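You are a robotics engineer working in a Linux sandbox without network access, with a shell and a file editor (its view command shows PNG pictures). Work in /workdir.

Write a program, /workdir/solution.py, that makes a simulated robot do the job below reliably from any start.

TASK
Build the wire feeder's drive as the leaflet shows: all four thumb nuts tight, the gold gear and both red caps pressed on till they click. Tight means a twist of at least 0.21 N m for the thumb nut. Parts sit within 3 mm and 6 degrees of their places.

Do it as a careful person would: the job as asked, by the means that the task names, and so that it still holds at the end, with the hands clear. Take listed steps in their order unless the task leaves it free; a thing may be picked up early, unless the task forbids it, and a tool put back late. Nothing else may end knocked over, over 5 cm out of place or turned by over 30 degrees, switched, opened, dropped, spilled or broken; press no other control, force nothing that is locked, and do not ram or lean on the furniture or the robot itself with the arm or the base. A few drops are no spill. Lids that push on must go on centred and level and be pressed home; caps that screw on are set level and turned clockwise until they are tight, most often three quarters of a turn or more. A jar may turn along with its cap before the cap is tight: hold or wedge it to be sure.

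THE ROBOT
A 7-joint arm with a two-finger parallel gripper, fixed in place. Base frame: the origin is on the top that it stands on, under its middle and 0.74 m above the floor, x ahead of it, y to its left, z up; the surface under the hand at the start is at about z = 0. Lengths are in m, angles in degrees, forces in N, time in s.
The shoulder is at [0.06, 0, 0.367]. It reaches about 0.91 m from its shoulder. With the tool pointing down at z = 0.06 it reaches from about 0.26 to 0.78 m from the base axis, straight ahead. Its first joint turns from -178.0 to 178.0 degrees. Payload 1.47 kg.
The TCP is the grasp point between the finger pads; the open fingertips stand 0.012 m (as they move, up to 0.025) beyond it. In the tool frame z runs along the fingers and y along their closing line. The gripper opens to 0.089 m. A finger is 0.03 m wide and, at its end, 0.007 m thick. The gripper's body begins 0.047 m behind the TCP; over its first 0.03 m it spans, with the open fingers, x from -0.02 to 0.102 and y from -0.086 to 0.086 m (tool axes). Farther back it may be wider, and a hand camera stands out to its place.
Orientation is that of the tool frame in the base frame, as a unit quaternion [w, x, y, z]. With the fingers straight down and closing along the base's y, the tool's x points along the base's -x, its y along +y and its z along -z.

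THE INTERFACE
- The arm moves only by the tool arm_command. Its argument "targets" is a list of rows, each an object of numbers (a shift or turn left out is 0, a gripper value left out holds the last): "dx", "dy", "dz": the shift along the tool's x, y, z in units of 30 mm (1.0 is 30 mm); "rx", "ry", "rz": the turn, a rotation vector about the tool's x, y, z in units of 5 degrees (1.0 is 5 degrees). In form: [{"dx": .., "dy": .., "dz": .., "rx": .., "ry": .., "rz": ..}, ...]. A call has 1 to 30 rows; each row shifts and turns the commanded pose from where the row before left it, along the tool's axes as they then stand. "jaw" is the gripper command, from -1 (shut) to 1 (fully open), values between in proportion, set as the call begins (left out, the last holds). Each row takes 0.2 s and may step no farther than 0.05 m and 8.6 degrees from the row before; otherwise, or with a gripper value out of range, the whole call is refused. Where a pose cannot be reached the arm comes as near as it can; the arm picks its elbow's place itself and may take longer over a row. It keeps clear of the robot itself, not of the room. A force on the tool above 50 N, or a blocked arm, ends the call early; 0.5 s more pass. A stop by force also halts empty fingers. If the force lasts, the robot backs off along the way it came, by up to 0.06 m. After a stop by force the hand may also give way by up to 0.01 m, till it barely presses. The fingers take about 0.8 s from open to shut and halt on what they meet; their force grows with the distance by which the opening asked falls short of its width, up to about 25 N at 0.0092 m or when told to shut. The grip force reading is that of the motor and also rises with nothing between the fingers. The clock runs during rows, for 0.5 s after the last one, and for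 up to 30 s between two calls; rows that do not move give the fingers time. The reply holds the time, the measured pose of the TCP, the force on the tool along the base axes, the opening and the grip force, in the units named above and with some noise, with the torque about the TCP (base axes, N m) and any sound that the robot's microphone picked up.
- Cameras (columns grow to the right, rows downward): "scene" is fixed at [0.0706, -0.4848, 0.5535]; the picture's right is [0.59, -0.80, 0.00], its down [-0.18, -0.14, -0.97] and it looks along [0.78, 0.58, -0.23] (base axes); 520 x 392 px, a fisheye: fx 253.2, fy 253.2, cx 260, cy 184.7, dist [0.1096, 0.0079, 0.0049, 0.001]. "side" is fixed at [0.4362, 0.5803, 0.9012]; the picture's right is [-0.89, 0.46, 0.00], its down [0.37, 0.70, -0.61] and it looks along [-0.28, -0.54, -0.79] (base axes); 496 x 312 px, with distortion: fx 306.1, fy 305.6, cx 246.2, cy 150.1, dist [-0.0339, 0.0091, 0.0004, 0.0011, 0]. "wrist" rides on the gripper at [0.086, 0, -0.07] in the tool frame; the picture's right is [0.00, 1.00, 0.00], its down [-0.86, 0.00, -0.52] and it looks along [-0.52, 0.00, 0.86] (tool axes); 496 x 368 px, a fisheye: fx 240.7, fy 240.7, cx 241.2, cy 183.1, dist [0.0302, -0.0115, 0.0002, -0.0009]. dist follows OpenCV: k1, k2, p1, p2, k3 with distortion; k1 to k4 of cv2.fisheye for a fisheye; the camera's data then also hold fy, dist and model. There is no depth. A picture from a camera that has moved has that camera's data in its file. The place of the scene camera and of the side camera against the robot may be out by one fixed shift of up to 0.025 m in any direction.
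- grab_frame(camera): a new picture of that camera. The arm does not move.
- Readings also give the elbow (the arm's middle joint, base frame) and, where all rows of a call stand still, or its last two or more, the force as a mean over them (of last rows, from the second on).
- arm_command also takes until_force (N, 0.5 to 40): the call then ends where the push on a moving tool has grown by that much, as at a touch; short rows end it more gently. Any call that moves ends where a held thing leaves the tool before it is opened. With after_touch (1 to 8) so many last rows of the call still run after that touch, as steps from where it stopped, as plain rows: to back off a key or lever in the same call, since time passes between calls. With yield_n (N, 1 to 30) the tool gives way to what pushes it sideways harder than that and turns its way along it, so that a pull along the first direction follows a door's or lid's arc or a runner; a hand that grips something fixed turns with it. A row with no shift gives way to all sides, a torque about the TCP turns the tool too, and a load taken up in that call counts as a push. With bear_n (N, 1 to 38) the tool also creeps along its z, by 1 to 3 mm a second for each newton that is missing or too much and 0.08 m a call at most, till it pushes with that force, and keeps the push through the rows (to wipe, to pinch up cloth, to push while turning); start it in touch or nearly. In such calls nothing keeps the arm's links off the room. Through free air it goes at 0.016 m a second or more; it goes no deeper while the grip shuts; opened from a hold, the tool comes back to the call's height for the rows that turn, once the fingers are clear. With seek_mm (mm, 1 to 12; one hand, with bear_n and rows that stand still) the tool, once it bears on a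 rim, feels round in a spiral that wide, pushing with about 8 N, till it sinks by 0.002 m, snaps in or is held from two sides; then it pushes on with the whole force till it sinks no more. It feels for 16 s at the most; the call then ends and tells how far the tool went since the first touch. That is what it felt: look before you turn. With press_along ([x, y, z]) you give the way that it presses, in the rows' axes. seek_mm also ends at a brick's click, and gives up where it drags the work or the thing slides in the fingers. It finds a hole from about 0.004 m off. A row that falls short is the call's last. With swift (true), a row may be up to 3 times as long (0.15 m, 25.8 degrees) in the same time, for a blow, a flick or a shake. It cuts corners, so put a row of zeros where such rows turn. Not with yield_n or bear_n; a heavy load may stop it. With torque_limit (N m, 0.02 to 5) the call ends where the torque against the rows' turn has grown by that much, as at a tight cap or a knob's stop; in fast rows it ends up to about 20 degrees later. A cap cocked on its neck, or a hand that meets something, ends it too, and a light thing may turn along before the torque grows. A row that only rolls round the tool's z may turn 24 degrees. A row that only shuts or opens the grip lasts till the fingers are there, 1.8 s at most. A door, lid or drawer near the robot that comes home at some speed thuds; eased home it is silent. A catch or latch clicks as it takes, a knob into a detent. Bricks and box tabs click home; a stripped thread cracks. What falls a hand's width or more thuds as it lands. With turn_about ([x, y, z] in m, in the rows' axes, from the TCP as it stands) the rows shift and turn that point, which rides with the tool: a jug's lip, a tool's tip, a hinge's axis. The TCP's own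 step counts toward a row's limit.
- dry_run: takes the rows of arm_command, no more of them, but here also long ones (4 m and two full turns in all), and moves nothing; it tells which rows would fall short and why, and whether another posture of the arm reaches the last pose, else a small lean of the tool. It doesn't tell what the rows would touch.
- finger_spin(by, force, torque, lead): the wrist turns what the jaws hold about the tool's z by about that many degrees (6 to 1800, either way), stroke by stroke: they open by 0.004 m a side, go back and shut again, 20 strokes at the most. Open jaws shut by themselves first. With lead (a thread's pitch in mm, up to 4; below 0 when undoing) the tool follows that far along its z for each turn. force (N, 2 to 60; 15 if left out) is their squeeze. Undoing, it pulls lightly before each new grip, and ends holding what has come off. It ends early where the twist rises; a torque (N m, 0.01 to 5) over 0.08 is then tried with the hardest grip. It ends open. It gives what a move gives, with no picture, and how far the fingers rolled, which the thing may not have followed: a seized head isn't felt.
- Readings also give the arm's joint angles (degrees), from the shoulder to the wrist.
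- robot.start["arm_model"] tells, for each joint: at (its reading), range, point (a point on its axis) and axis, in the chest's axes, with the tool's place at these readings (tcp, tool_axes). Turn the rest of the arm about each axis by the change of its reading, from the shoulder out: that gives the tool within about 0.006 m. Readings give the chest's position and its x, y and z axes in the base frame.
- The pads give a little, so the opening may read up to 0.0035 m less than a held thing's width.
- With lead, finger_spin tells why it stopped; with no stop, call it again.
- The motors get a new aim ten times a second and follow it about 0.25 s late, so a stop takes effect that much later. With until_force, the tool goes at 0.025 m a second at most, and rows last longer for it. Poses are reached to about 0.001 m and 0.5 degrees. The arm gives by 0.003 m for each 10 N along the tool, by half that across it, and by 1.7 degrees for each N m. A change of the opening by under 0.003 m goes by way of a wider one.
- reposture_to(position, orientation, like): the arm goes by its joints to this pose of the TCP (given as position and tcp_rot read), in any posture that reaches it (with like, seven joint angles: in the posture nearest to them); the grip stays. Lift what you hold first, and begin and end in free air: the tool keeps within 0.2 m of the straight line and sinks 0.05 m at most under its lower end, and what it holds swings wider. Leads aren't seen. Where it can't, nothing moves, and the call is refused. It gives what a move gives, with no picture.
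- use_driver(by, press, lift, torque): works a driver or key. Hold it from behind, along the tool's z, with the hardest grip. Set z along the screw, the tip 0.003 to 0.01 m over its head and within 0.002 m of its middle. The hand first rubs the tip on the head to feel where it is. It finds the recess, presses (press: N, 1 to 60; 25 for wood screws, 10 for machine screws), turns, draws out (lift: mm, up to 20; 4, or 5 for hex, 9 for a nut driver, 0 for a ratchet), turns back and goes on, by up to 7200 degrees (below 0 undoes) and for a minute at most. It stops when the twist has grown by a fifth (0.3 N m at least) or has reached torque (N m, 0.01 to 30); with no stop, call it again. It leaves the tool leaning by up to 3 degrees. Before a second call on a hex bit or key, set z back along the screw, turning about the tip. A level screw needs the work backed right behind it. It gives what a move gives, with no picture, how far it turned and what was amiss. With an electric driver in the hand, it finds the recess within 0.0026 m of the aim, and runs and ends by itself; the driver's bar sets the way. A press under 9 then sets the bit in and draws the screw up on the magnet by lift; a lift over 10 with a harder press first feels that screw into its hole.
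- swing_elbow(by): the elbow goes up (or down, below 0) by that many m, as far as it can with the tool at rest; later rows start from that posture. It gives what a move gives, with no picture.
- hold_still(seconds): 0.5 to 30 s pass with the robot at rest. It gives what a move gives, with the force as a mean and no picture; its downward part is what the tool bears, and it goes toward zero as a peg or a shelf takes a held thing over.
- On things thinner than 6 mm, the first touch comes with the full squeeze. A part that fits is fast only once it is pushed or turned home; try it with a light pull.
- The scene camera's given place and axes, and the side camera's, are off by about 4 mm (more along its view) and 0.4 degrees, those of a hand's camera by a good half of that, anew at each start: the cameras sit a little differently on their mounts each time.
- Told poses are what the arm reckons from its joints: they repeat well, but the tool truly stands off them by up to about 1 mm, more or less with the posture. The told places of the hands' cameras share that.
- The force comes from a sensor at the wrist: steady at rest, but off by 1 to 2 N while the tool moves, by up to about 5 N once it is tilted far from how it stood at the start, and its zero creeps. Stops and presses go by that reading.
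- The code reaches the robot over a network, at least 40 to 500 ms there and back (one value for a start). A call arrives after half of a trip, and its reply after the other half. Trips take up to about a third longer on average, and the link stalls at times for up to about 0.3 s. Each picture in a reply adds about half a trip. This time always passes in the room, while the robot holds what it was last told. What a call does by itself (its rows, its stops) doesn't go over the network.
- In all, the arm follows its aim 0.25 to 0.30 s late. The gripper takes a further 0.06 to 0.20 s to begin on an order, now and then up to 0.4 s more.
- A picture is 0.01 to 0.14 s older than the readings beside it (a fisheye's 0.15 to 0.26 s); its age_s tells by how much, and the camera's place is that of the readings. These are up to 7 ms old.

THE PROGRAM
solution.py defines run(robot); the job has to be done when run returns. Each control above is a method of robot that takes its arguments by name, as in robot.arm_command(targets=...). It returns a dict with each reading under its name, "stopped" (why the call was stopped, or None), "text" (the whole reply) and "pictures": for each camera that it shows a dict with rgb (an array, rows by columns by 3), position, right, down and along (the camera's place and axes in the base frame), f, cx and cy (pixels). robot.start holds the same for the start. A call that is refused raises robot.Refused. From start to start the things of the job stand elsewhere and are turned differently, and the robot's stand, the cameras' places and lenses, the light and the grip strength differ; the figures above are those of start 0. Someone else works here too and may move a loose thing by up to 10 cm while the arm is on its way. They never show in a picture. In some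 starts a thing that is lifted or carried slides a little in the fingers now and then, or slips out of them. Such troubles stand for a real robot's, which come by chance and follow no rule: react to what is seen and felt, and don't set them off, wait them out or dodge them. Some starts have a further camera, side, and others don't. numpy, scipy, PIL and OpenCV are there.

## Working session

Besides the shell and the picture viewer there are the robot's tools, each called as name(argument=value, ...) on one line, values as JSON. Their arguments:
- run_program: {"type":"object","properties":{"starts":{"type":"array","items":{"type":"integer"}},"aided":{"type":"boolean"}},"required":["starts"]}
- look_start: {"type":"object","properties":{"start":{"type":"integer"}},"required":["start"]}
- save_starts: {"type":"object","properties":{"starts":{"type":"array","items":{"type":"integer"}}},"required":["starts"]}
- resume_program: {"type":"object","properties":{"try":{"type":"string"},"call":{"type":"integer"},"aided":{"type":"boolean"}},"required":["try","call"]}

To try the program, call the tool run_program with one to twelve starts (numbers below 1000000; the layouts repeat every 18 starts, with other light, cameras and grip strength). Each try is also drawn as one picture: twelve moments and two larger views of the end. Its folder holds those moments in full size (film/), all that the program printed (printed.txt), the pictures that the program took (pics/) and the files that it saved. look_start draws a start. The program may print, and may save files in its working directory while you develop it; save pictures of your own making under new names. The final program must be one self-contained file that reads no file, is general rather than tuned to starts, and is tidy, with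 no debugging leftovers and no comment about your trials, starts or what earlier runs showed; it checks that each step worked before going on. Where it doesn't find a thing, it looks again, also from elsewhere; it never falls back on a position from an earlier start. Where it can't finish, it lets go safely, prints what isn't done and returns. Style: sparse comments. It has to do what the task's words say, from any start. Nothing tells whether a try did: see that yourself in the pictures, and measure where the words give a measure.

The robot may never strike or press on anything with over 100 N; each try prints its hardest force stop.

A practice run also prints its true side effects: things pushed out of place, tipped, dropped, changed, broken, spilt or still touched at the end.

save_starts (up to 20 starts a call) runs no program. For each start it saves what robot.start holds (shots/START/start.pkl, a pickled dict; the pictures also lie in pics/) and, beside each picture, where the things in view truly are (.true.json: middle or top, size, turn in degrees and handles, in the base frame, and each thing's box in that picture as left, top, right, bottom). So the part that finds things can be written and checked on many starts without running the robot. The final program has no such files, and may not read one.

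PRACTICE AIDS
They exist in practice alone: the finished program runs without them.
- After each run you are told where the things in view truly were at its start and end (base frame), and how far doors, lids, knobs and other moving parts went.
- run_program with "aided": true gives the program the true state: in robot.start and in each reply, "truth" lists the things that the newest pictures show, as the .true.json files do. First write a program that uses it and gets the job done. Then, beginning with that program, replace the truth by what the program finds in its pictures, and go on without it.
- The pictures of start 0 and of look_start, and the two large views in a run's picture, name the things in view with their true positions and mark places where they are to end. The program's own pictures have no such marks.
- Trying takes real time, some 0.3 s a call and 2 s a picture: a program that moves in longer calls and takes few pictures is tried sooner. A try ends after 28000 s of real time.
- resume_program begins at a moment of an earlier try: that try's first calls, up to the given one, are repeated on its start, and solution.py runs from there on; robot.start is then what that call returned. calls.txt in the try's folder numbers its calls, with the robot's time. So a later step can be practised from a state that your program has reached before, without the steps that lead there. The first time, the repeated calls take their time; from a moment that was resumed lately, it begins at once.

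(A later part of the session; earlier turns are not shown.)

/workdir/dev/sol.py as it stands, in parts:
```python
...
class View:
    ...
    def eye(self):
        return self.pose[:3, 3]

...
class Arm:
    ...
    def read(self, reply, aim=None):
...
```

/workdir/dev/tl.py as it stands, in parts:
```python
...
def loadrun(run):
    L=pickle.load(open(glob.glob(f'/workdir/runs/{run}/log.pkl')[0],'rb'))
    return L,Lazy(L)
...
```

```bash
cd /workdir; ls; ls src dev; wc -l src/*.py; cat build.sh; cat dev/stress.py; cat dev/o.sh dev/n.sh; cat dev/tl.py
```

```text
build.sh
dev
mont.py
pics
runs
shots
solution.py
src
start0
dev:
b1.py
bench.pkl
c10.py
c11.py
c4.py
c5.py
c6.py
c7.py
c8.py
c9.py
cal5.pkl
e1.py
e2.py
e3.py
e4.py
e5.py
e6.py
e7.py
fit.py
held.pkl
hist.py
k1.py
kin.py
m1.py
m2.py
map.py
mkbench.py
mkreg.py
mock.py
n.sh
o.sh
r1.py
r2.py
r3.py
r4.py
r5.py
reg.pkl
reg.py
rf.py
rg.py
rooms.py
s1.py
s2.py
s3.py
s4.py
s5.py
s6.py
s7.py
s8.py
sol.py
src_v1
src_v2
src_v3
src_v4
stress.py
sw.py
t1.py
t2.py
t3.py
t4.py
t5.py
t6.py
t7.py
t8.py
t9.py
tilts.py
tl.py
trace.py
v1.py
v2.py
v3.py
v4.py
wander.py
x_arm.py
x_base.py

src:
a_geometry.py
b_parts.py
c_body.py
d_view.py
e_scene.py
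f_find.py
g_arm.py
h_grip.py
i_job.py
  196 src/a_geometry.py
  102 src/b_parts.py
  148 src/c_body.py
  161 src/d_view.py
   95 src/e_scene.py
  202 src/f_find.py
  227 src/g_arm.py
   91 src/h_grip.py
  440 src/i_job.py
 1662 total
#!/bin/sh
# ./build.sh [final | extra-dev-file]
cd /workdir && cat src/[a-z]_*.py > dev/sol.py
if [ "$1" = final ]; then cp dev/sol.py solution.py; else cat dev/sol.py dev/trace.py $1 > solution.py; fi


def DEV(job):
    import builtins
    rng = np.random.default_rng(int(time.time() * 1000) % 2 ** 31)
    arm, state, log = job.arm, dict(armed=False, step=-1), []
    travel, line_up, lower = arm.travel, job.line_up, job.lower
    def drop(poses):
        state['armed'] = False; say('DROP', arm.load.kind.name, 'view', len(_VIEWS)); log.append('|%d' % len(job.built))
        load, arm.load = arm.load, None
        arm.follow(poses, arm.width + 8); arm.follow([arm.aim] * 3, 0); arm.load = load; arm.follow([arm.aim])
    def travel2(poses, gap=None):
        if arm.load and state['armed']:
            if state['rows'] < len(poses):
                k = state['rows']
                if k: travel(poses[:k], gap)
                drop(poses[k:k + 3]); poses = poses[k + 3:] or poses[-1:]
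            state['rows'] -= len(poses)
        travel(poses, gap)
    def line_up2(seat):
        if state['step'] != len(job.built):
            state['step'] = len(job.built)
            goal = seat @ inv(arm.load.pose); r = arm.route([shift(z=arm.load.kind.travel + HOVER) @ goal, goal], arm.gap)
            if r and rng.random() < 0.5:
                state.update(armed=True, rows=int(rng.random() * max(1, len(r[0]) + len(r[2]) - 3)))
        try: return line_up(seat)
        finally: state['armed'] = False
    arm.travel, job.line_up = travel2, line_up2
    def quiet(text, *a, **k):
        if k: builtins.print(text, *a, **k)
        elif text.startswith(('Trying', 'Setting')):
            if 'slipped' not in text: log.append(' '.join(text.split()[-3:]))
        else: builtins.print(text[:60], *a)
    globals()['print'] = quiet
    job.build()
    globals()['print'] = builtins.print
    from itertools import groupby
    print(' '.join(k + ('x%d' % n if n > 1 else '') for k, n in ((k, len(list(g))) for k, g in groupby(log)))[:500])
#!/bin/sh
# o.sh run from to : compact log
grep -v REFUSED runs/$1/out.txt | awk -v a=$2 -v b=$3 '/^ *[0-9]+\.[0-9] /{t=$1} t>=a && t<=b' | grep -v "^         \| found \| pic " | sed 's/F \[\([^]]*\)\] Tz [-0-9.]* /F[\1] /; s/the force on the tool changed by as much a/touch/; s/  */ /g; s/, /,/g' | cut -c1-190
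#!/bin/sh
# n.sh run pattern before after [nth]: log round the nth match
n=$(grep -v "^         \| found \| pic \|REFUSED" runs/$1/out.txt | grep -n "$2" | sed -n "${5:-1}p" | cut -d: -f1)
grep -v "^         \| found \| pic \|REFUSED" runs/$1/out.txt | sed -n "$((n-$3)),$((n+$4))p" | sed "s/the force on the tool changed by as much a/touch/; s/  */ /g; s/, /,/g; s/'jaw': /j/; s/'torque_limit': /T/; s/ arm / /" | cut -c1-175
import sys; sys.path[:0]=['/workdir/dev','/workdir']
from sol import *
import pickle,glob,time
from mont import mont
np.set_printoptions(suppress=True,precision=2,linewidth=200)
def toview(l,mount=np.eye(4)):
    T=shift(*1000*l['p']); T[:3,:3]=l['R']
    v=View(l['pic'],T,l.get('gap',88.8),mount); v.truth=l['o'].get('truth',[]); v.tag=l['tag']; return v
def survey(s):
    return [toview(l) for l in pickle.load(open(glob.glob(f'/workdir/runs/00[67]_start{s}/log.pkl')[0],'rb'))]
def draw(view,items,scale=2,screen=Shape()):
    im=cv2.resize(np.ascontiguousarray(view.rgb[...,::-1]),None,fx=scale,fy=scale,interpolation=cv2.INTER_CUBIC)
    for shape,pose,col in items:
        E=view.outline(shape,pose,screen,2.5) if pose is not None else shape.edges(2,view.eye)
        for u,v in view.project(apply(pose if pose is not None else np.eye(4),E[:,:3])):
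            u,v=int((u+.5)*scale),int((v+.5)*scale)
            if 0<=u<im.shape[1] and 0<=v<im.shape[0]: im[v,u]=col; im[v,max(u-1,0)]=col
    return im
NAME={k.name:k for k in KINDS}; NAME['roll cap']=CAP
def truething(t):
    k=NAME[t['name']]; R=turn(z=t['yaw']+(180 if k is OUTLET else 0))
    return Thing(k,shift(*np.array(t['centre'][:2])*1000,t['foot_top_z'][0]*1000)@k.resting(R))
def alltruth(s):
    import json
    T=[]
    for v in survey(s): T+=v.truth
    for g in glob.glob(f'/workdir/shots/{s}/pics/*.true.json'):
        j=json.load(open(g)); T+=j if isinstance(j,list) else j['things']
    out=[]
    for t in T:
        t=truething(t)
        if all(norm(t.middle-o.middle)>10 for o in out): out.append(t)
    return out
def yawof(t): return atan(t.pose[1,0],t.pose[0,0])
def compare(F,T,centre=None,reach=1e9):
    msg=[];E=[];S=[]
    for t in T:
        if centre is not None and norm(t.middle[:2]-centre[:2])>reach: continue
        f=min(F,key=lambda f:norm(f.middle-t.middle),default=None)
        if f is None or norm(f.middle-t.middle)>20: msg.append(f'MISS {t.kind.name} {t.middle[:2].round()}'); continue
        E.append(norm(f.middle-t.middle)); S.append(f.score)
        if f.kind.name!=t.kind.name: msg.append(f'{t.kind.name}->{f.kind.name} {f.score:.2f}')
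        elif t.kind.period:
            e=wrap((yawof(f)-yawof(t))*360/t.kind.period)*t.kind.period/360
            if abs(e)>8: msg.append(f'yaw {t.kind.name} {e:.0f} {f.score:.2f}')
    ex=[f'{f.kind.name} {f.score:.2f}' for f in F if min(norm(f.middle-t.middle) for t in T)>20]
    return 'n=%d/%d err max %.1f score min %.2f med %.2f'%(len(F),len(T),max(E,default=0),min(S,default=0),np.median(S or [0])),msg,'extra',ex
class Lazy:
    def __init__(s,L): s.L=L
    def __len__(s): return len(s.L['views'])
    def __getitem__(s,i):
        if isinstance(i,slice): return [s[j] for j in range(len(s))[i]]
        l=s.L['views'][i]; v=View(l['pic'],l['tool'],l['gap'],s.L['mount']); v.truth=l['truth'] or []; v.l=l; return v
def loadrun(run):
    L=pickle.load(open(glob.glob(f'/workdir/runs/{run}/log.pkl')[0],'rb'))
    return L,Lazy(L)
def crop(im,view,point,half=40,out=240,scale=1):
    u,v=view.project(np.array([point],float))[0]*scale; h=half*scale*view.focal[0]/norm(view.eye-point)
    M=np.array([[out/2/h,0,out/2-u*out/2/h],[0,out/2/h,out/2-v*out/2/h]]); 
    if im.ndim==2: im=np.dstack([np.uint8(255*np.clip(im,0,1))]*3)
    return cv2.warpAffine(im,M,(out,out),flags=cv2.INTER_CUBIC)
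```

```bash
cd /workdir; cat src/i_job.py
```

```text
# ---------------------------------------------------------------- the job

HOVER, SEATED, PINS = 14, 3.5, 11
THREAD, PITCH, TIGHT, TIGHTENING = 7, 1.25, 0.23, 0.29


class Job:
    def __init__(self, robot):
        self.arm, self.troubles = Arm(robot), (Trouble, robot.Refused)
        self.bench, self.loose, self.built, self.doubts = None, [], [], []
        self.fallen, self.leads, self.misses, self.fumbles = set(), [], [], []
        self.twist, self.vain_searches = 0, 0

    # ---- looking

    def survey(self, distance):
        arm = self.arm
        arm.move(raised(arm.aim, 410), OPEN)
        bearing = azimuth(arm.pose[:3, 3])
        arm.swing(track([bearing, -5, 0, 115, 0, 70, 0], [polar(bearing, distance, 410)])[-1])
        views = []
        for index, bearing in enumerate(np.linspace(88, -88, 9) * (1 if bearing > 0 else -1)):
            arm.go(polar(bearing, distance, 410, tilt=0 if index % 2 else -28))
            views.append(arm.look())
        bench = Bench(views)
        if bench.plate_support < 0.3:
            raise Trouble("the drive's plate wasn't found")
        arm.obstacles = STAND + bench.tall
        arm.ground = box(-999, 999, -999, 999, -99, 40) + box(-115, 115, -82, 126, -99, 45).at(bench.plate)
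        self.calibrate(bench, views)
        self.bench = bench
        self.loose = find_parts([self.sight(view) for view in views], bench, SHOULDER, 900)

    def calibrate(self, bench, views):
        """Fits the camera's mount and the plate together, from pictures with the hand turned."""
        def model(x, view):
            return inv(view.told @ shift(*x[:3]) @ turn(*x[3:6])) @ bench.plate @ shift(*x[6:8]) @ turn(z=x[8])

        middle, close = bench.plate[:3, 3], []
        for twist in (0, 100, -100):
            pose = polar(azimuth(middle), max(radius(middle), NEAR), 135, twist)
            if self.arm.route([pose], OPEN):
                self.arm.go(pose)
                close.append(self.arm.look())
        x, support = fit(views + close, PLATE, model, (3, 3, 3, 0.3, 0.3, 0.3, 9, 9, 3), (12, 8, 5, 3, 2, 2), STAND)
        if support < 0.5:
            raise Trouble("the pictures of the plate don't agree")
        bench.plate = bench.plate @ shift(*x[6:8]) @ turn(z=x[8])
        self.arm.mount = shift(*x[:3]) @ turn(*x[3:6])
        for view in views:
            view.mount = self.arm.mount

    @property
    def standing(self):
        return self.bench.fixed + union(thing.shape for thing in self.built)

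    def sight(self, view):
        return Sight(view, self.bench.tint, self.standing.grown(2))

    def look(self, centre, reach):
        """Takes a picture and renews what is known of the loose parts near the centre."""
        sight = self.sight(self.arm.look())
        found = find_parts([sight], self.bench, centre, reach, self.fallen, self.loose)
        self.loose = found + [thing for thing in self.loose
                              if (norm(thing.middle[:2] - centre[:2]) > reach - 25 or sight.seen(thing.rim) < 0.9)
                              and all(norm(thing.middle - other.middle) > 22 for other in found)]
        return found

    def look_from(self, poses, point):
        """Looks at a point from the first of the poses that the hand can get to."""
        for pose in poses:
            if room([pose], OPEN, self.arm.obstacles + self.arm.ground) > 12 and self.arm.reaches(pose):
                if self.arm.route([pose], OPEN):
                    self.arm.go(pose, OPEN)
                    return self.look(point, 190)
        return []

    def look_over(self, point, axis=np.zeros(3)):
        """Looks at a point from above, and as squarely to the axis as can be."""
        distance = radius(point)
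        reach, tilt = np.clip(distance + 10, NEAR, 600), -30 * ramp(distance, 480, 700)
        poses = [polar(azimuth(point), reach, height, self.twist + twist, tilt=tilt)
                 for height in (190, 280, 370) for twist in (0, -70, 70)]
        poses.sort(key=lambda pose: pose[2, 3] + max(40, abs((apply(pose, CAMERA) - point) @ axis)))
        return self.look_from(poses, point)

    def tell_top(self, guide):
        """Makes out which end of the toppled middle guide is its top."""
        point = guide.middle
        self.look_from([tool_pose(point + (0, 0, height), heading(guide.pose) + yaw, 15) @ shift(25)
                        for height in (75, 120) for yaw in (0, 180, 35, -35, 145, -145)], point)
        views = [self.arm.look() for _ in range(8)]
        for thing in self.loose:
            if thing.kind is MIDDLE and norm(thing.middle - point) < 20:
                thing.lead = 0.1
                if hole_height(views, thing.pose) < MIDDLE.middle[2]:
                    thing.pose = thing.pose @ shift(*2 * MIDDLE.middle) @ DOWN

    def search(self, kind):
        """The loose parts of a kind, likeliest first; where none is known, it looks for one."""
        def doubt(thing):
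            return (max(0, SURE - thing.score) + norm(thing.middle - self.bench.plate[:3, 3]) / 1e4
                    + 0.1 * sum(norm(thing.middle - miss) < 15 for miss in self.misses))

        def known(limit):
            return sorted((thing for thing in self.loose if thing.kind is kind and doubt(thing) < limit), key=doubt)

        while self.leads:
            self.look_over(self.leads.pop())
        colours = GREYS if kind.colour in GREYS else (kind.colour,)
        points = [thing.middle for thing in sorted(self.loose, key=lambda thing: thing.score)
                  if thing.kind.colour in colours]
        rings = [polar(bearing * way, distance, 0)[:3, 3]
                 for distance, way in ((280, 1), (480, -1), (700, 1)) for bearing in range(-110, 111, 22)]
        for point in points + [point for point in rings if self.vain_searches < 3 and self.bench.margin([point])[0]]:
            if known(0.26):
                break
            self.fallen.add(kind)
            self.look_over(point)
        else:
            self.misses, self.vain_searches = [], self.vain_searches + 1
        if not known(9):
            raise Trouble(f"no {kind.name} was found")
        return known(9)

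    # ---- picking up and setting down

    def effort(self, tool):
        return (abs(wrap(unpolar(tool)[3] - 40 * self.arm.side - self.twist)) / 100
                + 6 * sum(close_to(tool, fumble, 12, 12) for fumble in self.fumbles))

    def seats(self, goal):
        """For each way of holding the part, the grip that has the most room on the plate."""
        kind, seats = goal.kind, []
        around = self.standing.near(goal.middle, 80)
        for held in holds(kind):
            options = []
            for pose in spun(goal):
                tool, gap = pose @ inv(held), kind.width + RELEASE
                if room([tool, shift(z=80) @ tool], gap, self.arm.obstacles) > 10:
                    cost = self.effort(tool) - 5 * min(room([tool], gap, around), 2)
                    options.append(Grip(tool, held, kind.width, cost, pose))
            seats += islice((grip for grip in sorted(options) if self.arm.reaches(grip.tool)
                             and self.arm.route([grip.before, grip.tool], kind.width)), 1)
        return seats

    def surroundings(self, thing):
        others = self.standing + union(other.shape for other in self.loose if other is not thing)
        return (others.near(thing.middle, 150) + self.arm.obstacles.grown(6)).near(thing.middle, 300)

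    def best_grip(self, thing, seats):
        arm, others = self.arm, self.surroundings(thing)
        for grips in (fitting_grips(thing, seats), regrips(thing)):
            queue, routes = sorted(replace(grip, cost=grip.cost + self.effort(grip.tool)) for grip in grips), 0
            while queue and routes < 8:
                grip = heappop(queue)
                if grip.opening:
                    if room(line(grip.before, grip.tool, 5), grip.opening, thing.shape) > 0.5:
                        routes += 1
                        if arm.route([grip.before, grip.tool], grip.opening):
                            return grip
                elif (free := room([grip.tool], grip.width + NARROW, others)) > 1 and arm.reaches(grip.tool):
                    way = [grip.tool @ shift(z=-APPROACH / 2)] + [shift(z=z) @ grip.before for z in (0, 30, 60)]
                    if (free := min(free, room(way, grip.width + NARROW, others), WIDE - NARROW)) > 1:
                        heappush(queue, replace(grip, cost=grip.cost + 8 / free - 1, opening=grip.width + NARROW + free))
        return None

    def drag(self, thing):
        """Slides a part toward the open, with the shut fingers on top of it."""
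        arm, others, rim = self.arm, self.surroundings(thing), thing.rim

        def freedom(way):
            clear = [others.distance(rim + share * way).min() for share in np.linspace(0, 1, 7)]
            return 5 * min(clear[1:] + [clear[0] + 1]) + min(clear[-1], self.bench.margin([thing.middle + way])[0] - 40)

        way = max((apply(turn(z=angle), (50, 0, 0)) for angle in range(0, 360, 15)), key=freedom)
        sky, below = thing.middle + (0, 0, 999), Grid(thing.middle - (0, 0, 30), 30, 6).points.reshape(-1, 3)
        depths = thing.shape.depths(sky, below).min(0)
        tops = (sky + (below - sky) * depths[:, None])[depths < 1] + (0, 0, 2)
        tools = [(norm(top[:2] - thing.middle[:2]) + abs(tilt), tool_pose(top, yaw, tilt) @ shift(-0.75 * tilt, 0, -tip(0)))
                 for top, yaw, tilt in product(tops, range(0, 360, 30), (0, -20, 20))]
        strokes = ([shift(z=APPROACH) @ tool, tool, shift(*way / 2) @ tool, shift(*way) @ tool]
                   for _, tool in sorted(tools, key=lambda option: option[0] + 5 * self.effort(option[1]))
                   if room([tool], 0, thing.shape) > 0.5)
        for poses in islice((poses for poses in strokes if room(poses, 0, others) > 3 and arm.reaches(poses[1])), 12):
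            if arm.route(poses, 0):
                arm.go(poses[0], 0, then=poses[1:])
                arm.feel(shift(z=-6) @ poses[1], 3)
                arm.follow([arm.aim] * 4 + line(arm.aim, shift(*way) @ arm.aim, 3), bear_n=4)
                self.leads, self.fallen = [thing.middle + way], self.fallen | {thing.kind}
                arm.move(shift(z=APPROACH) @ arm.aim)
                return

    def approach(self, kind, seats):
        """Brings the open hand before a part of the kind; returns the part, as seen from there, and its grip."""
        arm = self.arm
        thing = self.search(kind)[0]
        if thing.score < SURE or kind.shape is GUIDE and thing.lead < 0.08:
            self.look_over(thing.middle, thing.pose[:3, 0])
        if kind is MIDDLE and lean(thing.pose) > 10:
            self.tell_top(thing)
        things = self.search(kind)
        thing, grip = next(((thing, grip) for thing in things if (grip := self.best_grip(thing, seats))),
                           (things[0], None))
        self.leads = [thing.middle]
        for looks in range(3):
            if not grip:
                self.drag(self.search(kind)[0])
                raise Trouble(f"the {kind.name} can't be gripped where it lies")
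            if close_to(arm.aim, grip.before, 15, 15) and track(arm.joints, [grip.before, grip.tool]):
                arm.move(grip.before, grip.opening)
            else:
                arm.go(grip.before, grip.opening, then=[grip.tool])
            eye = apply(arm.pose, CAMERA)
            hidden = (gripper(arm.gap).at(arm.pose) + self.standing).grown(3).hides(eye, thing.rim).mean()
            if looks and norm(thing.middle - self.leads[0]) < 7 or eye[2] < 110 or hidden > 0.4:
                return thing, grip
            self.leads = [thing.middle]
            thing = next((other for other in self.look(thing.middle, 100)
                          if other.kind is kind and norm(other.middle - thing.middle) < 30), None)
            if not thing:
                break
            grip = self.best_grip(thing, seats)
        self.misses += self.leads
        raise Trouble(f"the {kind.name} isn't where it was")

    def take(self, kind, grip):
        """Moves in and shuts the fingers; backs out if they don't find the part's width."""
        arm = self.arm
        arm.feel(grip.tool)
        if close_to(arm.pose, grip.tool, 3, 3):
            arm.grip(0)
            if abs(arm.gap - grip.width) < (5 if grip.seat is None else 2.5):
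                across, _, along = (inv(arm.pose) @ grip.tool)[:3, 3]
                arm.load, arm.width = Thing(kind, shift(across, 0, along) @ grip.held), grip.width
                return True
            arm.grip(max(arm.gap + NARROW, grip.opening))
        self.fumbles.append(grip.tool)
        arm.move(arm.pose @ shift(z=-APPROACH))
        return False

    def fetch(self, kind, seats):
        thing, grip = self.approach(kind, seats)
        if not self.take(kind, grip):
            thing.lead = -0.08
            self.misses.append(thing.middle)
            raise Trouble(f"the fingers didn't get the {kind.name}")
        self.loose.remove(thing)
        self.leads, self.vain_searches = [], 0
        return grip

    def reclaim(self, kind, seat):
        """Feels on the seat for a part that was lost over it."""
        if not any(lead[2] > PLATE_HEIGHT and norm(lead[:2] - seat.tool[:2, 3]) < 40 for lead in self.leads):
            return False
        grip = replace(seat, opening=seat.width + RELEASE)
        self.arm.go(grip.before, grip.opening, then=[grip.tool])
        return self.take(kind, grip)

    def lift_off(self):
        """Pulls the held part gently off its seat; tells whether it came."""
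        return not self.arm.feel(shift(z=self.arm.load.kind.travel + HOVER) @ self.arm.aim, 15)

    def set_down(self):
        """Stands the held part on a free piece of the bench, or lays it there with its top toward the robot."""
        arm, load, spots = self.arm, self.arm.load, self.bench.spots
        others = self.standing.grown(8) + union(thing.shape for thing in self.loose)
        free = np.minimum(others.distance(spots + (0, 0, 10)), self.bench.margin(spots) - 50)
        costs = (norm(spots - arm.pose[:3, 3]) + 20 * np.maximum(0, 75 - free)
                 + 20 * np.maximum(0, np.abs(norm(spots[:, :2] - SHOULDER[:2]) - 480) - 110))
        _, tilt = landing(load.kind, load.pose)
        points = np.vstack([hand_points(round(arm.gap)), load.corners])
        twists = sorted(range(-150, 181, 30),
                        key=lambda twist: abs(twist) + 200 * (tool_pose((0, 0, 0), twist, tilt) @ load.pose)[0, 2])
        for spot, twist in product(spots[np.argsort(costs)[:200:5]], twists):
            tool = tool_pose(spot, azimuth(spot) + twist, tilt) @ shift(*-load.middle)
            tool = shift(z=-apply(tool, points)[:, 2].min()) @ tool
            way = [shift(z=APPROACH) @ tool, tool, tool @ shift(z=-APPROACH)]
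            if room(way, arm.width + RELEASE, others) > 8 and arm.reaches(tool) and arm.route(way, arm.gap):
                arm.go(way[0], then=way[1:])
                arm.feel(shift(z=-8) @ tool, 4)
                self.fallen.add(load.kind)
                self.leads.append(spot)
                self.let_go()
                return
        raise Trouble("there is no room on the bench")

    def let_go(self):
        """Opens and draws back, slowly at first, as the hand strays in long rows."""
        arm = self.arm
        arm.load = None
        arm.grip(arm.width + RELEASE)
        arm.follow([arm.aim @ shift(z=-back) for back in (*range(4, 29, 4), APPROACH)])

    # ---- fitting

    def line_up(self, seat):
        """Holds the part over its seat, looks, and returns the tool's pose that would seat it."""
        arm, load, plate = self.arm, self.arm.load, self.bench.plate
        goal = seat @ inv(load.pose)
        arm.go(shift(z=load.kind.travel + HOVER) @ goal, then=[goal])
        view = arm.look()
        across, along = find_load(Sight(view, self.bench.tint, Shape()), load)
        load.pose = shift(across, 0, along) @ load.pose
        if abs(along) > 3 or abs(across) > 3:
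            raise Trouble(f"the {load.kind.name} slid in the fingers")
        screen = union(thing.shape for thing in self.built) + load.shape.at(view.tool)
        x, support = fit([view], PLATE, lambda x, _: inv(view.pose) @ shift(*x[:3]) @ plate @ turn(z=x[3]),
                         (2, 2, 2, 0.5), (5, 3, 2), screen.grown(1) + STAND)
        if support > 0.5:
            seat = shift(*x[:3]) @ plate @ turn(z=x[3]) @ inv(plate) @ seat
        return seat @ inv(load.pose)

    def lower(self, goal):
        """Lowers the part till it touches; tells how far over its seat that is."""
        arm = self.arm
        over = shift(z=arm.load.kind.travel + HOVER - 4) @ goal
        arm.follow([over] + line(over, shift(z=-5) @ goal, 10), until_force=5)
        return self.height(goal)

    def height(self, goal):
        return self.arm.pose[2, 3] - goal[2, 3]

    def insert(self, goal, rest=0.0):
        """Feels the part in till it rests that far over its seat."""
        arm, kind = self.arm, self.arm.load.kind
        self.lower(goal)
        for width in (3, 2, 4):
            if self.height(goal) < rest + SEATED:
                break
            if kind is ARM and self.height(goal) < PINS + 2:
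                arm.follow([arm.aim @ turn(z=4 * np.sin(i * np.pi / 8)) for i in range(17)], bear_n=6)
            else:
                arm.press(10, seek_mm=width if self.height(goal) > kind.travel - 5 else 2)
            if self.height(goal) > rest + SEATED:
                arm.follow([shift(z=2) @ arm.pose] + line(arm.pose, shift(z=-5 - self.height(goal)) @ arm.pose, 10),
                           until_force=5)
        return abs(self.height(goal) - rest) < SEATED

    def snap(self, goal):
        arm, kind = self.arm, self.arm.load.kind
        arm.clicked = False
        if self.lower(goal) > kind.travel - 5:
            arm.press(10, seek_mm=3)
        for force in (12, 18, 24):
            if not arm.clicked and self.height(goal) < kind.travel - 2:
                arm.press(force, 6)
        return arm.clicked

    def screw(self, goal):
        arm, width = self.arm, NUT.width
        back = arm.roll_room(-1)
        arm.roll(back, 0)
        goal = goal @ arm.load.pose @ turn(z=-back) @ inv(arm.load.pose)
        if not self.insert(goal, THREAD):
            return False
        arm.roll(arm.roll_room(1), 0, sink=1, torque_limit=0.12)
        arm.load, height = None, THREAD
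        for _ in range(30):
            arm.roll(arm.roll_room(-1), width + RELEASE, sink=self.height(goal) - max(height, 0) - 3.5)
            angle = arm.roll_room(1)
            arm.roll(angle, width - 6, sink=PITCH * angle / 360, torque_limit=0.1)
            height -= PITCH * angle / 360
            if arm.gap < width - 4:
                self.miss(NUT)
                raise Trouble("the thumb nut came off its stud")
            if arm.stopped and self.tighten():
                return height < SEATED
        return False

    def tighten(self):
        arm = self.arm
        arm.roll(max(arm.roll_room(-1), -90), NUT.width + RELEASE)
        slack = arm.twist
        arm.grip(0)
        arm.roll(min(arm.roll_room(1), 100), 0, step=4, torque_limit=TIGHTENING)
        return bool(arm.stopped) or abs(arm.twist - slack) > TIGHT

    def install(self, goal):
        arm, kind = self.arm, goal.kind
        seats = self.seats(goal)
        if not seats:
            raise Trouble(f"the {kind.name}'s place is out of reach")
        reclaimed = self.reclaim(kind, seats[0])
        grip = seats[0] if reclaimed else self.fetch(kind, seats)
        if grip.seat is None:
            arm.move(shift(z=10) @ grip.before)
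            self.set_down()
            return False
        tool = grip.tool if reclaimed and not self.lift_off() else self.line_up(grip.seat)
        if not {NUT: self.screw, DRIVE_GEAR: self.snap, CAP: self.snap}.get(kind, self.insert)(tool):
            if arm.load and self.lift_off():
                self.fumbles.append(grip.seat @ inv(grip.held))
                raise Trouble(f"the {kind.name} didn't go home")
            self.doubts.append(kind)
        self.built.append(goal)
        self.let_go()
        return True

    def miss(self, kind):
        self.arm.load = None
        self.fallen.add(kind)
        self.leads.append(self.arm.pose[:3, 3])

    def recover(self):
        """Frees the hand after a step that went wrong."""
        arm = self.arm
        if arm.load and arm.holds:
            try:
                self.set_down()
            except self.troubles as trouble:
                print(f"Setting it down failed: {trouble}.")
        if arm.load and not arm.holds:
            self.miss(arm.load.kind)

    def persist(self, task, tries):
        for attempt in range(tries):
            self.twist = (0, 50, -50)[attempt % 3]
            try:
                if not self.arm.load and task(attempt):
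                    return True
            except self.troubles as trouble:
                print(f"Trying again: {trouble}.")
            self.recover()
        return False

    def build(self):
        if self.persist(lambda attempt: self.survey(400 + 40 * attempt) or True, 3):
            for kind, place in STEPS:
                if not self.persist(lambda _: self.install(Thing(kind, self.bench.plate @ place)), 15):
                    break
        self.persist(lambda _: self.arm.move(raised(self.arm.aim, 200)) or True, 2)
        undone = self.doubts + [kind for kind, _ in STEPS[len(self.built):]]
        print(f"Not home: {', '.join(kind.name for kind in undone)}." if undone else "The drive is built.")


def run(robot):
    Job(robot).build()
```

```bash
cd /workdir; cat src/f_find.py; cat src/b_parts.py
```

```text
# ---------------------------------------------------------------- finding parts

PLAUSIBLE, LIKELY, SURE = 0.36, 0.47, 0.58
GREYS = ("black", "steel", "white")
FAMILIES = (("red",), ("green",), ("blue",), ("yellow",), GREYS)


class Sight:
    """A view sorted into the colours of the parts."""

    def __init__(self, view, tint, screen):
        self.view, self.screen = view, screen
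        self.mask = view.unblocked(screen)
        difference = against_bench(view, tint, self.mask)
        warm, green, self.light = np.moveaxis(difference, 2, 0).copy()
        self.unlike = unlike_bench(difference)
        self.contrast = np.exp(self.light / 2)[..., None] * np.dstack([warm, 2 * green, 1 - np.exp(-self.light / 2)])
        self.layers = {"yellow": ramp(green, 0.03, 0.09) * ramp(warm - green, 0.2, 0.32),
                       "green": ramp(green, 0.06, 0.18) * ramp(warm - green, 0.15, 0.05),
                       "red": ramp(-green, 0.1, 0.22) * ramp(warm, 0.3, 0.5),
                       "blue": ramp(-warm, 0.15, 0.35)}
        coloured = cv2.dilate(np.maximum.reduce(list(self.layers.values())), disc(1))
        grey = np.maximum(self.unlike, ramp(-self.light, 0.7, 1.1)) * (1 - coloured)
        self.layers["black"] = grey * ramp(self.light, 0.2, 0.05)
        metal, creamy = grey * (0.4 + 0.6 * ramp(self.light, -0.4, -0.1)), ramp(blur(green, 1.5), -0.014, 0.002)
        self.layers["steel"] = metal * (1 - 0.4 * creamy)
        self.layers["white"] = metal * (0.6 + 0.4 * creamy)

    def pixel_size(self, point):
        return norm(point - self.view.eye) / self.view.focal[0]

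    def seen(self, points):
        return sample(self.mask, self.view.project(points)).mean()

    def worth(self, point):
        steepness = self.view.eye[2] / norm(point - self.view.eye)
        return self.seen(Grid(point, 25, 5).points) ** 3 * steepness / self.pixel_size(point)


class Patch:
    """A sight round a point, laid flat, on which poses are rated at many shifts at once."""

    def __init__(self, sight, grid, colour):
        self.eye, self.grid = sight.view.eye, grid
        pixels = sight.view.project(grid.points)
        mask = sample(sight.mask, pixels)
        own = sample(sight.layers[colour], pixels)
        self.inside = mask * (2 * own - 1)
        self.outside = mask * (1 - own - np.maximum(own, sample(sight.unlike, pixels)))
        self.mask, self.light, self.contrast = mask, sample(sight.light, pixels), sample(sight.contrast, pixels)
        self.softness = np.hypot(1.1 * sight.pixel_size(grid.points[grid.count, grid.count]) / grid.cell, 0.5)
        down, right = np.gradient(blur(sample(sight.view.log, pixels), 0.8), axis=(0, 1))
        slopes = np.array([norm(right * np.sin(a) - down * np.cos(a)) for a in np.arange(8) * np.pi / 8])
        slopes = np.maximum(slopes - 0.5 * np.roll(slopes, 4, 0), 0)
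        self.edges = (mask * slopes / (slopes + 0.06) + 0.3 * (1 - mask)).astype(np.float32)

    def rate(self, shape, pose, reach):
        """How well the colour and the edges agree, for each shift of up to reach cells."""
        def gather(image, *index):
            windows = np.lib.stride_tricks.sliding_window_view(image, (2 * reach + 1,) * 2, (-2, -1))
            rows, columns = (np.clip(i - reach, 0, windows.shape[-3] - 1) for i in index[-2:])
            return windows[(*index[:-2], rows, columns)].sum(0) / max(len(rows), 1)

        def spread_over(area):
            rows, columns = np.nonzero(area)
            chosen = (np.arange(min(120, len(rows))) * 0.618034 % 1 * len(rows)).astype(int)
            return rows[chosen], columns[chosen]

        eye = apply(inv(pose), self.eye)
        body, hole = np.zeros((2, *self.inside.shape), np.uint8)
        for (own, half, _), corners in zip(shape.solids, shape.corners):
            hull = cv2.convexHull(np.int32(16 * self.grid.cells(apply(pose, corners), self.eye)))
            is_hole = half[2] == 0 and not shape.core.hides(eye, [own[:3, 3]])[0]
            cv2.fillConvexPoly(hole if is_hole else body, hull, 1, shift=4)
        inside = spread_over(cv2.erode(body, disc(1)) > hole)
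        ring = spread_over(cv2.dilate(body, disc(1 + 4 / self.grid.cell)) > body)
        colour = gather(self.inside, *inside) + gather(self.outside, *ring)
        if hole.any():
            colour -= 0.5 * ramp(gather(self.light, *inside) - gather(self.light, *spread_over(hole)), 0.1, -0.1)

        edges = shape.edges(4, eye)
        edges = edges[~shape.core.hides(eye, edges[:, :3])]
        cells = self.grid.cells(apply(pose, edges[:, :3]), self.eye)
        along = self.grid.cells(apply(pose, edges[:, :3] + edges[:, 3:]), self.eye) - cells
        bins = np.rint(atan(along[:, 1], along[:, 0]) / 22.5).astype(int) % 8
        return colour / 2, gather(self.edges, bins, *np.rint(cells.T[::-1]).astype(int))

    def explain(self, kind, pose):
        """The share of the contrast in and round its silhouette that the part accounts for."""
        cells = self.grid.cells(apply(pose, kind.corners), self.eye)[:, ::-1]
        window = tuple(slice(max(0, int(low) - 6), max(9, int(high) + 8)) for low, high in zip(cells.min(0), cells.max(0)))
        points = self.grid.points[window]
        layers = kind.shape.at(pose).paint(self.eye, points.reshape(-1, 3)).reshape(-1, *points.shape[:2])
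        layers[-1] *= kind is ARM
        used = cv2.dilate(layers[0], disc(6 / self.grid.cell)) * self.mask[window] > 0.99
        if used.sum() < 40:
            return 0.0
        shadow = blur(layers[0], 4 / self.grid.cell) * (1 - layers[0])
        mix = np.array([blur(layer, self.softness)[used] for layer in (*layers, shadow, 1 - layers[0])]).T
        seen = blur(self.contrast[window], 0.5)[used]
        rest = seen - mix @ np.linalg.solve(mix.T @ mix + 0.5 * np.eye(len(mix.T)), mix.T @ seen)
        return 1 - np.sqrt((rest.var(0).sum() + 3e-4) / (seen.var(0).sum() + 3e-4))


def identify(sights, point, kinds, fallen=(), known=()):
    """The part, of those kinds, that best explains the pictures near a point."""
    sights = sorted(sights, key=lambda sight: -sight.worth(point))[:3]
    sights = [sight for sight in sights if sight.worth(point) >= 0.4 * sights[0].worth(point)]
    pixel = sights[0].pixel_size(point)
    grid = Grid(point, 85, np.clip(0.7 * pixel, 1.2, 2))
    reach, screen = int(20 / grid.cell), sights[0].screen.near(point, 150)
    patches = {colour: [Patch(sight, grid, colour) for sight in sights] for colour in {kind.colour for kind in kinds}}

    def rating(kind, pose, cells):
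        return np.mean([patch.rate(kind.shape, pose, cells) for patch in patches[kind.colour]], 0)

    def belief(guess):
        return (guess.score - 0.04 * pixel * (lean(guess.pose) > 10)
                + max((thing.lead for thing in known if thing.matches(guess)), default=0))

    def fitted(kind, pose):
        pose, _ = fit_flat([sight.view for sight in sights], kind.shape, pose, (3, 2, 2), screen)
        explained = np.mean([patch.explain(kind, pose) for patch in patches[kind.colour]])
        return Thing(kind, pose, rating(kind, pose, 0).ravel() @ (0.27, 0.2) + 0.53 * explained)

    guesses = []
    for kind in kinds:
        for rest in ((0, 0, 0), *(kind.tipped if kind in fallen else ())):
            best = {}
            for yaw in range(0, 360 if any(rest) and rest != ON_HEAD else kind.period or 1, 6 if kind is ARM else 12):
                pose = shift(*point[:2]) @ turn(z=yaw) @ kind.resting(turn(*rest))
                _, score, _, cell = cv2.minMaxLoc(rating(kind, pose, reach).sum(0))
                if score > best.get(yaw // 90, Thing(kind, pose, -9)).score:
                    best[yaw // 90] = Thing(kind, shift(*(np.array(cell) - reach) * grid.cell) @ pose, score)
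            guesses += best.values()
    guesses.sort(key=lambda guess: 0.2 * (lean(guess.pose) > 10) - guess.score)
    guesses = [fitted(guess.kind, guess.pose) for guess in guesses[:12] if guess.score > guesses[0].score - 0.35]
    guesses += [fitted(guess.kind, guess.pose @ turn(z=180)) for guess in sorted(guesses, key=belief)[-2:]
                if guess.kind.shape is GUIDE and abs(guess.pose[2, 0]) < 0.1]
    best = max(guesses, key=belief)
    rival = max((belief(guess) for guess in guesses if not best.matches(guess)), default=0)
    return replace(best, lead=min(belief(best) - rival, 0.1) / max(1, pixel) ** 2)


def seeds(grid, layer, wanted):
    """Points from which to look for parts, each with the score to beat: the peaks, then the rest of each blob."""
    strength = blur(layer, 2)
    peaks = strength >= cv2.dilate(strength, disc(4))
    ranks = (strength + peaks) * (wanted & (strength > 0.3) & (peaks | (layer > 0.8)))
    while ranks.any():
        best = np.unravel_index(ranks.argmax(), ranks.shape)
        yield grid.points[best], PLAUSIBLE if peaks[best] else LIKELY
        cv2.circle(ranks, (int(best[1]), int(best[0])), int(20 / grid.cell), 0, -1)


def find_parts(sights, bench, centre, reach, fallen=(), known=()):
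    """The parts on the bench within reach of the centre."""
    grid = Grid((*centre[:2], 14), reach + 40, 4)
    stacks = [np.dstack([np.maximum.reduce([sight.layers[colour] for colour in family]) for family in FAMILIES])
              for sight in sights]
    layers, _ = grid.blend([sight.view for sight in sights], stacks, [sight.mask for sight in sights])
    wanted = (bench.margin(grid.points) > 12) & (norm(grid.points[..., :2] - centre[:2]) < reach)
    found = []
    for family, layer in zip(FAMILIES, np.moveaxis(layers, 2, 0).copy()):
        for point, least in islice(seeds(grid, layer, wanted), 40):
            eye = max(sights, key=lambda sight: sight.worth(point)).view.eye
            if union(thing.shape for thing in found if thing.score > SURE).grown(3).hides(eye, [2 * point - eye])[0]:
                continue
            thing = identify(sights, point, [kind for kind in KINDS if kind.colour in family], fallen, known)
            rivals = [other for other in found if other.shape.distance([thing.middle])[0] < 4]
            if (thing.score > max([least] + [other.score for other in rivals])
                    and max(sight.seen(thing.rim) for sight in sights) > 0.6):
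                found = [other for other in found if other not in rivals] + [thing]
    return found


def find_load(sight, load):
    """How far a held part sits from where it should, across the fingers and along them."""
    view, kind = sight.view, load.kind
    patch = Patch(sight, Grid(apply(view.tool, load.middle), 85, 1.0), kind.colour)

    def fitted(start, spread):
        def slid(x):
            return view.tool @ shift(x[0], 0, start + x[1]) @ load.pose

        x, support = fit([view], kind.shape, lambda x, _: inv(view.pose) @ slid(x), spread, (4, 2, 2))
        return np.sum(patch.rate(kind.shape, slid(x), 0)) + support, x[0], start + x[1]

    slides = [fitted(start, (0.7, 2)) for start in (-6, 4, 8, 12, 16)]
    return max([fitted(0, (2, 0.3))] + [(score - 0.15, x, z) for score, x, z in slides if abs(z) > 3])[1:]


def hole_height(views, pose):
    """How far over its foot the middle guide shows its wire hole, a faint warm dot."""
    side = np.sign(apply(inv(pose), views[0].eye)[0])
    y, z = np.meshgrid(np.arange(-5, 5.1, 0.25), np.arange(3, 36.6, 0.25))
    points = apply(pose, np.dstack([np.full(y.shape, 10 * side), y, z]))
    face = sum(sample(np.float32(view.rgb @ (1, 0, -0.5)), view.project(points)) for view in views)
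    dots = (blur(face, 3) - blur(face, 7)) * (np.abs(y) < 1.3) * (np.abs(np.abs(z - z.mean()) - 10) < 2.5)
    return z.flat[dots.argmax()]


# ---------------------------------------------------------------- the kit

@dataclass(eq=False)
class Kind:
    """A kind of part. Its origin is the foot of its bore or body, and it is gripped along its y."""
    name: str
    colour: str
    shape: Shape
    width: float
    tips: float             # height of the fingertips over the foot, when gripped
    travel: float           # how far it sinks from the first touch to its seat
    period: int = 0         # the turn after which it looks the same, 0 if round
    tipped: tuple = ()      # rotation vectors of the other ways in which it can lie
    offset: float = 0.0     # where along its x it is gripped

    @cached_property
    def corners(self):
        return np.vstack(self.shape.corners)

    @cached_property
    def middle(self):
        return (self.corners.min(0) + self.corners.max(0)) / 2

    def resting(self, rotation):
        """The pose with that rotation which touches z = 0 and has its middle over the origin."""
        x, y, _ = apply(rotation, self.middle)
        return shift(-x, -y, -apply(rotation, self.corners)[:, 2].min()) @ rotation


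@dataclass(eq=False)
class Thing:
    kind: Kind
    pose: np.ndarray
    score: float = 1.0
    lead: float = 0.0       # by how much the pictures so far favour it over other readings

    @property
    def shape(self):
        return self.kind.shape.at(self.pose)

    @property
    def middle(self):
        return apply(self.pose, self.kind.middle)

    @property
    def corners(self):
        return apply(self.pose, self.kind.corners)

    @property
    def rim(self):
        return apply(self.pose, self.kind.shape.edges(8)[:, :3])

    def matches(self, other):
        return (self.kind is other.kind and self.pose[:3, 2] @ other.pose[:3, 2] > 0.95
                and self.shape.distance(other.corners).max() < 7)


GUIDE = box(-12, 12, -7, 7, 0, 39.5) + (rod(4.4, 12, 18) + rod(3, 18, 24)).at(shift(z=32) @ turn(y=90))
ON_SIDE, OTHER_SIDE, ON_BACK, ON_NOSE, ON_HEAD = (90, 0, 0), (-90, 0, 0), (0, -90, 0), (0, 68, 0), (180, 0, 0)
OUTLET = Kind("outlet guide", "yellow", GUIDE, 14, 22, 8, 360, (ON_SIDE, OTHER_SIDE, ON_BACK, ON_NOSE))
INLET = Kind("inlet guide", "blue", GUIDE, 14, 22, 8, 360, (ON_SIDE, OTHER_SIDE, ON_BACK, ON_NOSE))
MIDDLE = Kind("middle guide", "black", box(-10, 10, -7, 7, 0, 39.5), 14, 22, 8, 180, (ON_SIDE, ON_BACK))
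DRIVE_GEAR = Kind("drive gear", "yellow", rod(19.7, 0, 12) + rod(9.9, 12, 24) + bore(5.4, 0, 24),
                  20, 14, 20, 0, ((120, 0, 0), ON_SIDE, ON_HEAD))
ROLL_GEAR = Kind("roll gear", "white", rod(19.7, 0, 12) + rod(16, 12, 16) + rod(11, 16, 28) + bore(5.3, 0, 28),
                 22, 18, 42, 0, ((119, 0, 0), ON_SIDE, ON_HEAD))
ARM = Kind("pressure arm", "green", box(-11, 63, -10, 10, 0, 16) + rod(5, 16, 38, 54) + bore(5.4, 0, 16),
           20, 4, 30, 360, (ON_SIDE, OTHER_SIDE, (0, -160, 0)), offset=4)
GROOVED_ROLL = Kind("grooved roll", "steel", rod(19.5, 0, 12) + bore(11.3, 0, 12), 39, 2.5, 26, 0, (ON_SIDE,))
NUT = Kind("thumb nut", "yellow", rod(14.2, 4.5, 17) + rod(8.5, 0, 4.5) + bore(4.3, 0, 17),
           29, 3.5, 14, 0, ((38, 0, 0), ON_SIDE, ON_HEAD))
PRESSURE_ROLL = Kind("pressure roll", "black", rod(19.5, 0, 12) + bore(5.4, 0, 12),
                     39, 2.5, 22, 0, (ON_SIDE,), offset=6)
CAP = Kind("red cap", "red", rod(8.8, 0, 13.2) + rod(7.2, 13.2, 15.4) + rod(5, 0, 0),
           18, 3.5, 10, 0, (ON_SIDE, ON_HEAD))
KINDS = (OUTLET, INLET, MIDDLE, DRIVE_GEAR, ROLL_GEAR, ARM, GROOVED_ROLL, NUT, PRESSURE_ROLL, CAP)

# The plate's origin is the top of its middle pocket; x runs with the wire, y toward the motor.
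PLATE_HEIGHT = 46
POCKETS = union(box(x - half, x + half, -7.5, 7.5, 0, 0) for x, half in ((-78, 12.5), (0, 10.5), (78, 12.5)))
STUDS = rod(5, 0, 20, 0, -41.3) + union(
    rod(5, 0, 28, 34 * s, -20) + rod(4, 28, 42, 34 * s, -20) + rod(5, 0, 16, 84 * s, 40) + rod(4, 16, 30, 84 * s, 40)
    + rod(3, 0, 11, 48.3 * s, 40.5) + rod(3, 0, 11, 58.3 * s, 15.25) for s in (-1, 1))
PLATE = box(-104.8, 104.8, -71.7, 61.7, 0, 0) + POCKETS + STUDS
HOUSING = (box(-105, 105, -72, 62, -12, 0) + box(-92, 92, -60, 50, -PLATE_HEIGHT, -12)
           + box(-114, 114, -12, 12, -PLATE_HEIGHT, 8 - PLATE_HEIGHT)
           + rod(21, 50, 126).at(shift(z=-24) @ turn(x=-90)))
LEAFLET = box(-212, 212, 0, 2, 0, 308).at(turn(x=-28))
LEAFLET_PROP = box(-212, 212, 60, 280, 0, 110)

STEPS = (
    [(OUTLET, shift(78, 0, -8) @ turn(z=180)), (MIDDLE, shift(0, 0, -8)), (INLET, shift(-78, 0, -8)),
     (DRIVE_GEAR, shift(0, -41.3, 0))]
    + [(ROLL_GEAR, shift(34 * s, -20, 0)) for s in (-1, 1)]
    + [(ARM, shift(84 * s, 40, 0) @ turn(z=atan(-20, -50 * s))) for s in (-1, 1)]
    + [(GROOVED_ROLL, shift(34 * s, -20, 16)) for s in (-1, 1)]
    + [(NUT, shift(34 * s, -20, 28)) for s in (-1, 1)]
    + [(NUT, shift(84 * s, 40, 16)) for s in (-1, 1)]
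    + [(PRESSURE_ROLL, shift(34 * s, 20, 16)) for s in (-1, 1)]
    + [(CAP, shift(34 * s, 20, 28)) for s in (-1, 1)])
```

```bash
cd /workdir; cat mont.py; cat > /tmp/a.py <<'E'
exec(open('/workdir/dev/tl.py').read())
L,V=loadrun('037_start186')
ims=[]
for i in (14,15,16,17,19,20):
    v=V[i]; ims.append(np.ascontiguousarray(v.rgb[...,::-1]))
    print(i,v.eye.round(),[ (t['name'],np.round(np.array(t['centre'])*1000), t.get('tilt')) for t in v.truth if 'outlet' in t['name']])
im=np.vstack([np.hstack(ims[:3]),np.hstack(ims[3:])]); cv2.imwrite('/tmp/a.png',im)
E
OPENBLAS_NUM_THREADS=1 python3 /tmp/a.py
```

```text
import sys, cv2, numpy as np
def mont(files, out, cols, scale=1.0):
    ims=[cv2.imread(f) if isinstance(f,str) else f for f in files]
    ims=[cv2.resize(i,None,fx=scale,fy=scale,interpolation=cv2.INTER_CUBIC if scale>1 else cv2.INTER_AREA) for i in ims]
    h=max(i.shape[0] for i in ims); w=max(i.shape[1] for i in ims)
    rows=(len(ims)+cols-1)//cols
    M=np.zeros((rows*h,cols*w,3),np.uint8)
    for k,i in enumerate(ims):
        M[k//cols*h:k//cols*h+i.shape[0],k%cols*w:k%cols*w+i.shape[1]]=i
    cv2.imwrite(out,M)
if __name__=='__main__':
    mont(sys.argv[4:],sys.argv[1],int(sys.argv[2]),float(sys.argv[3]))
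14 [420.  20. 254.] [('outlet guide', array([344., -79.,   7.]), 90)]
15 [426. -37. 255.] [('outlet guide', array([344., -79.,   7.]), 90)]
16 [ 390. -141.  140.] [('outlet guide', array([344., -79.,   7.]), 90)]
17 [ 388. -164.  254.] [('outlet guide', array([344., -79.,   7.]), 90)]
19 [ 392. -141.  140.] [('outlet guide', array([344., -79.,   7.]), 90)]
20 [ 436. -109.  255.] [('outlet guide', array([344., -79.,   7.]), 90)]
```

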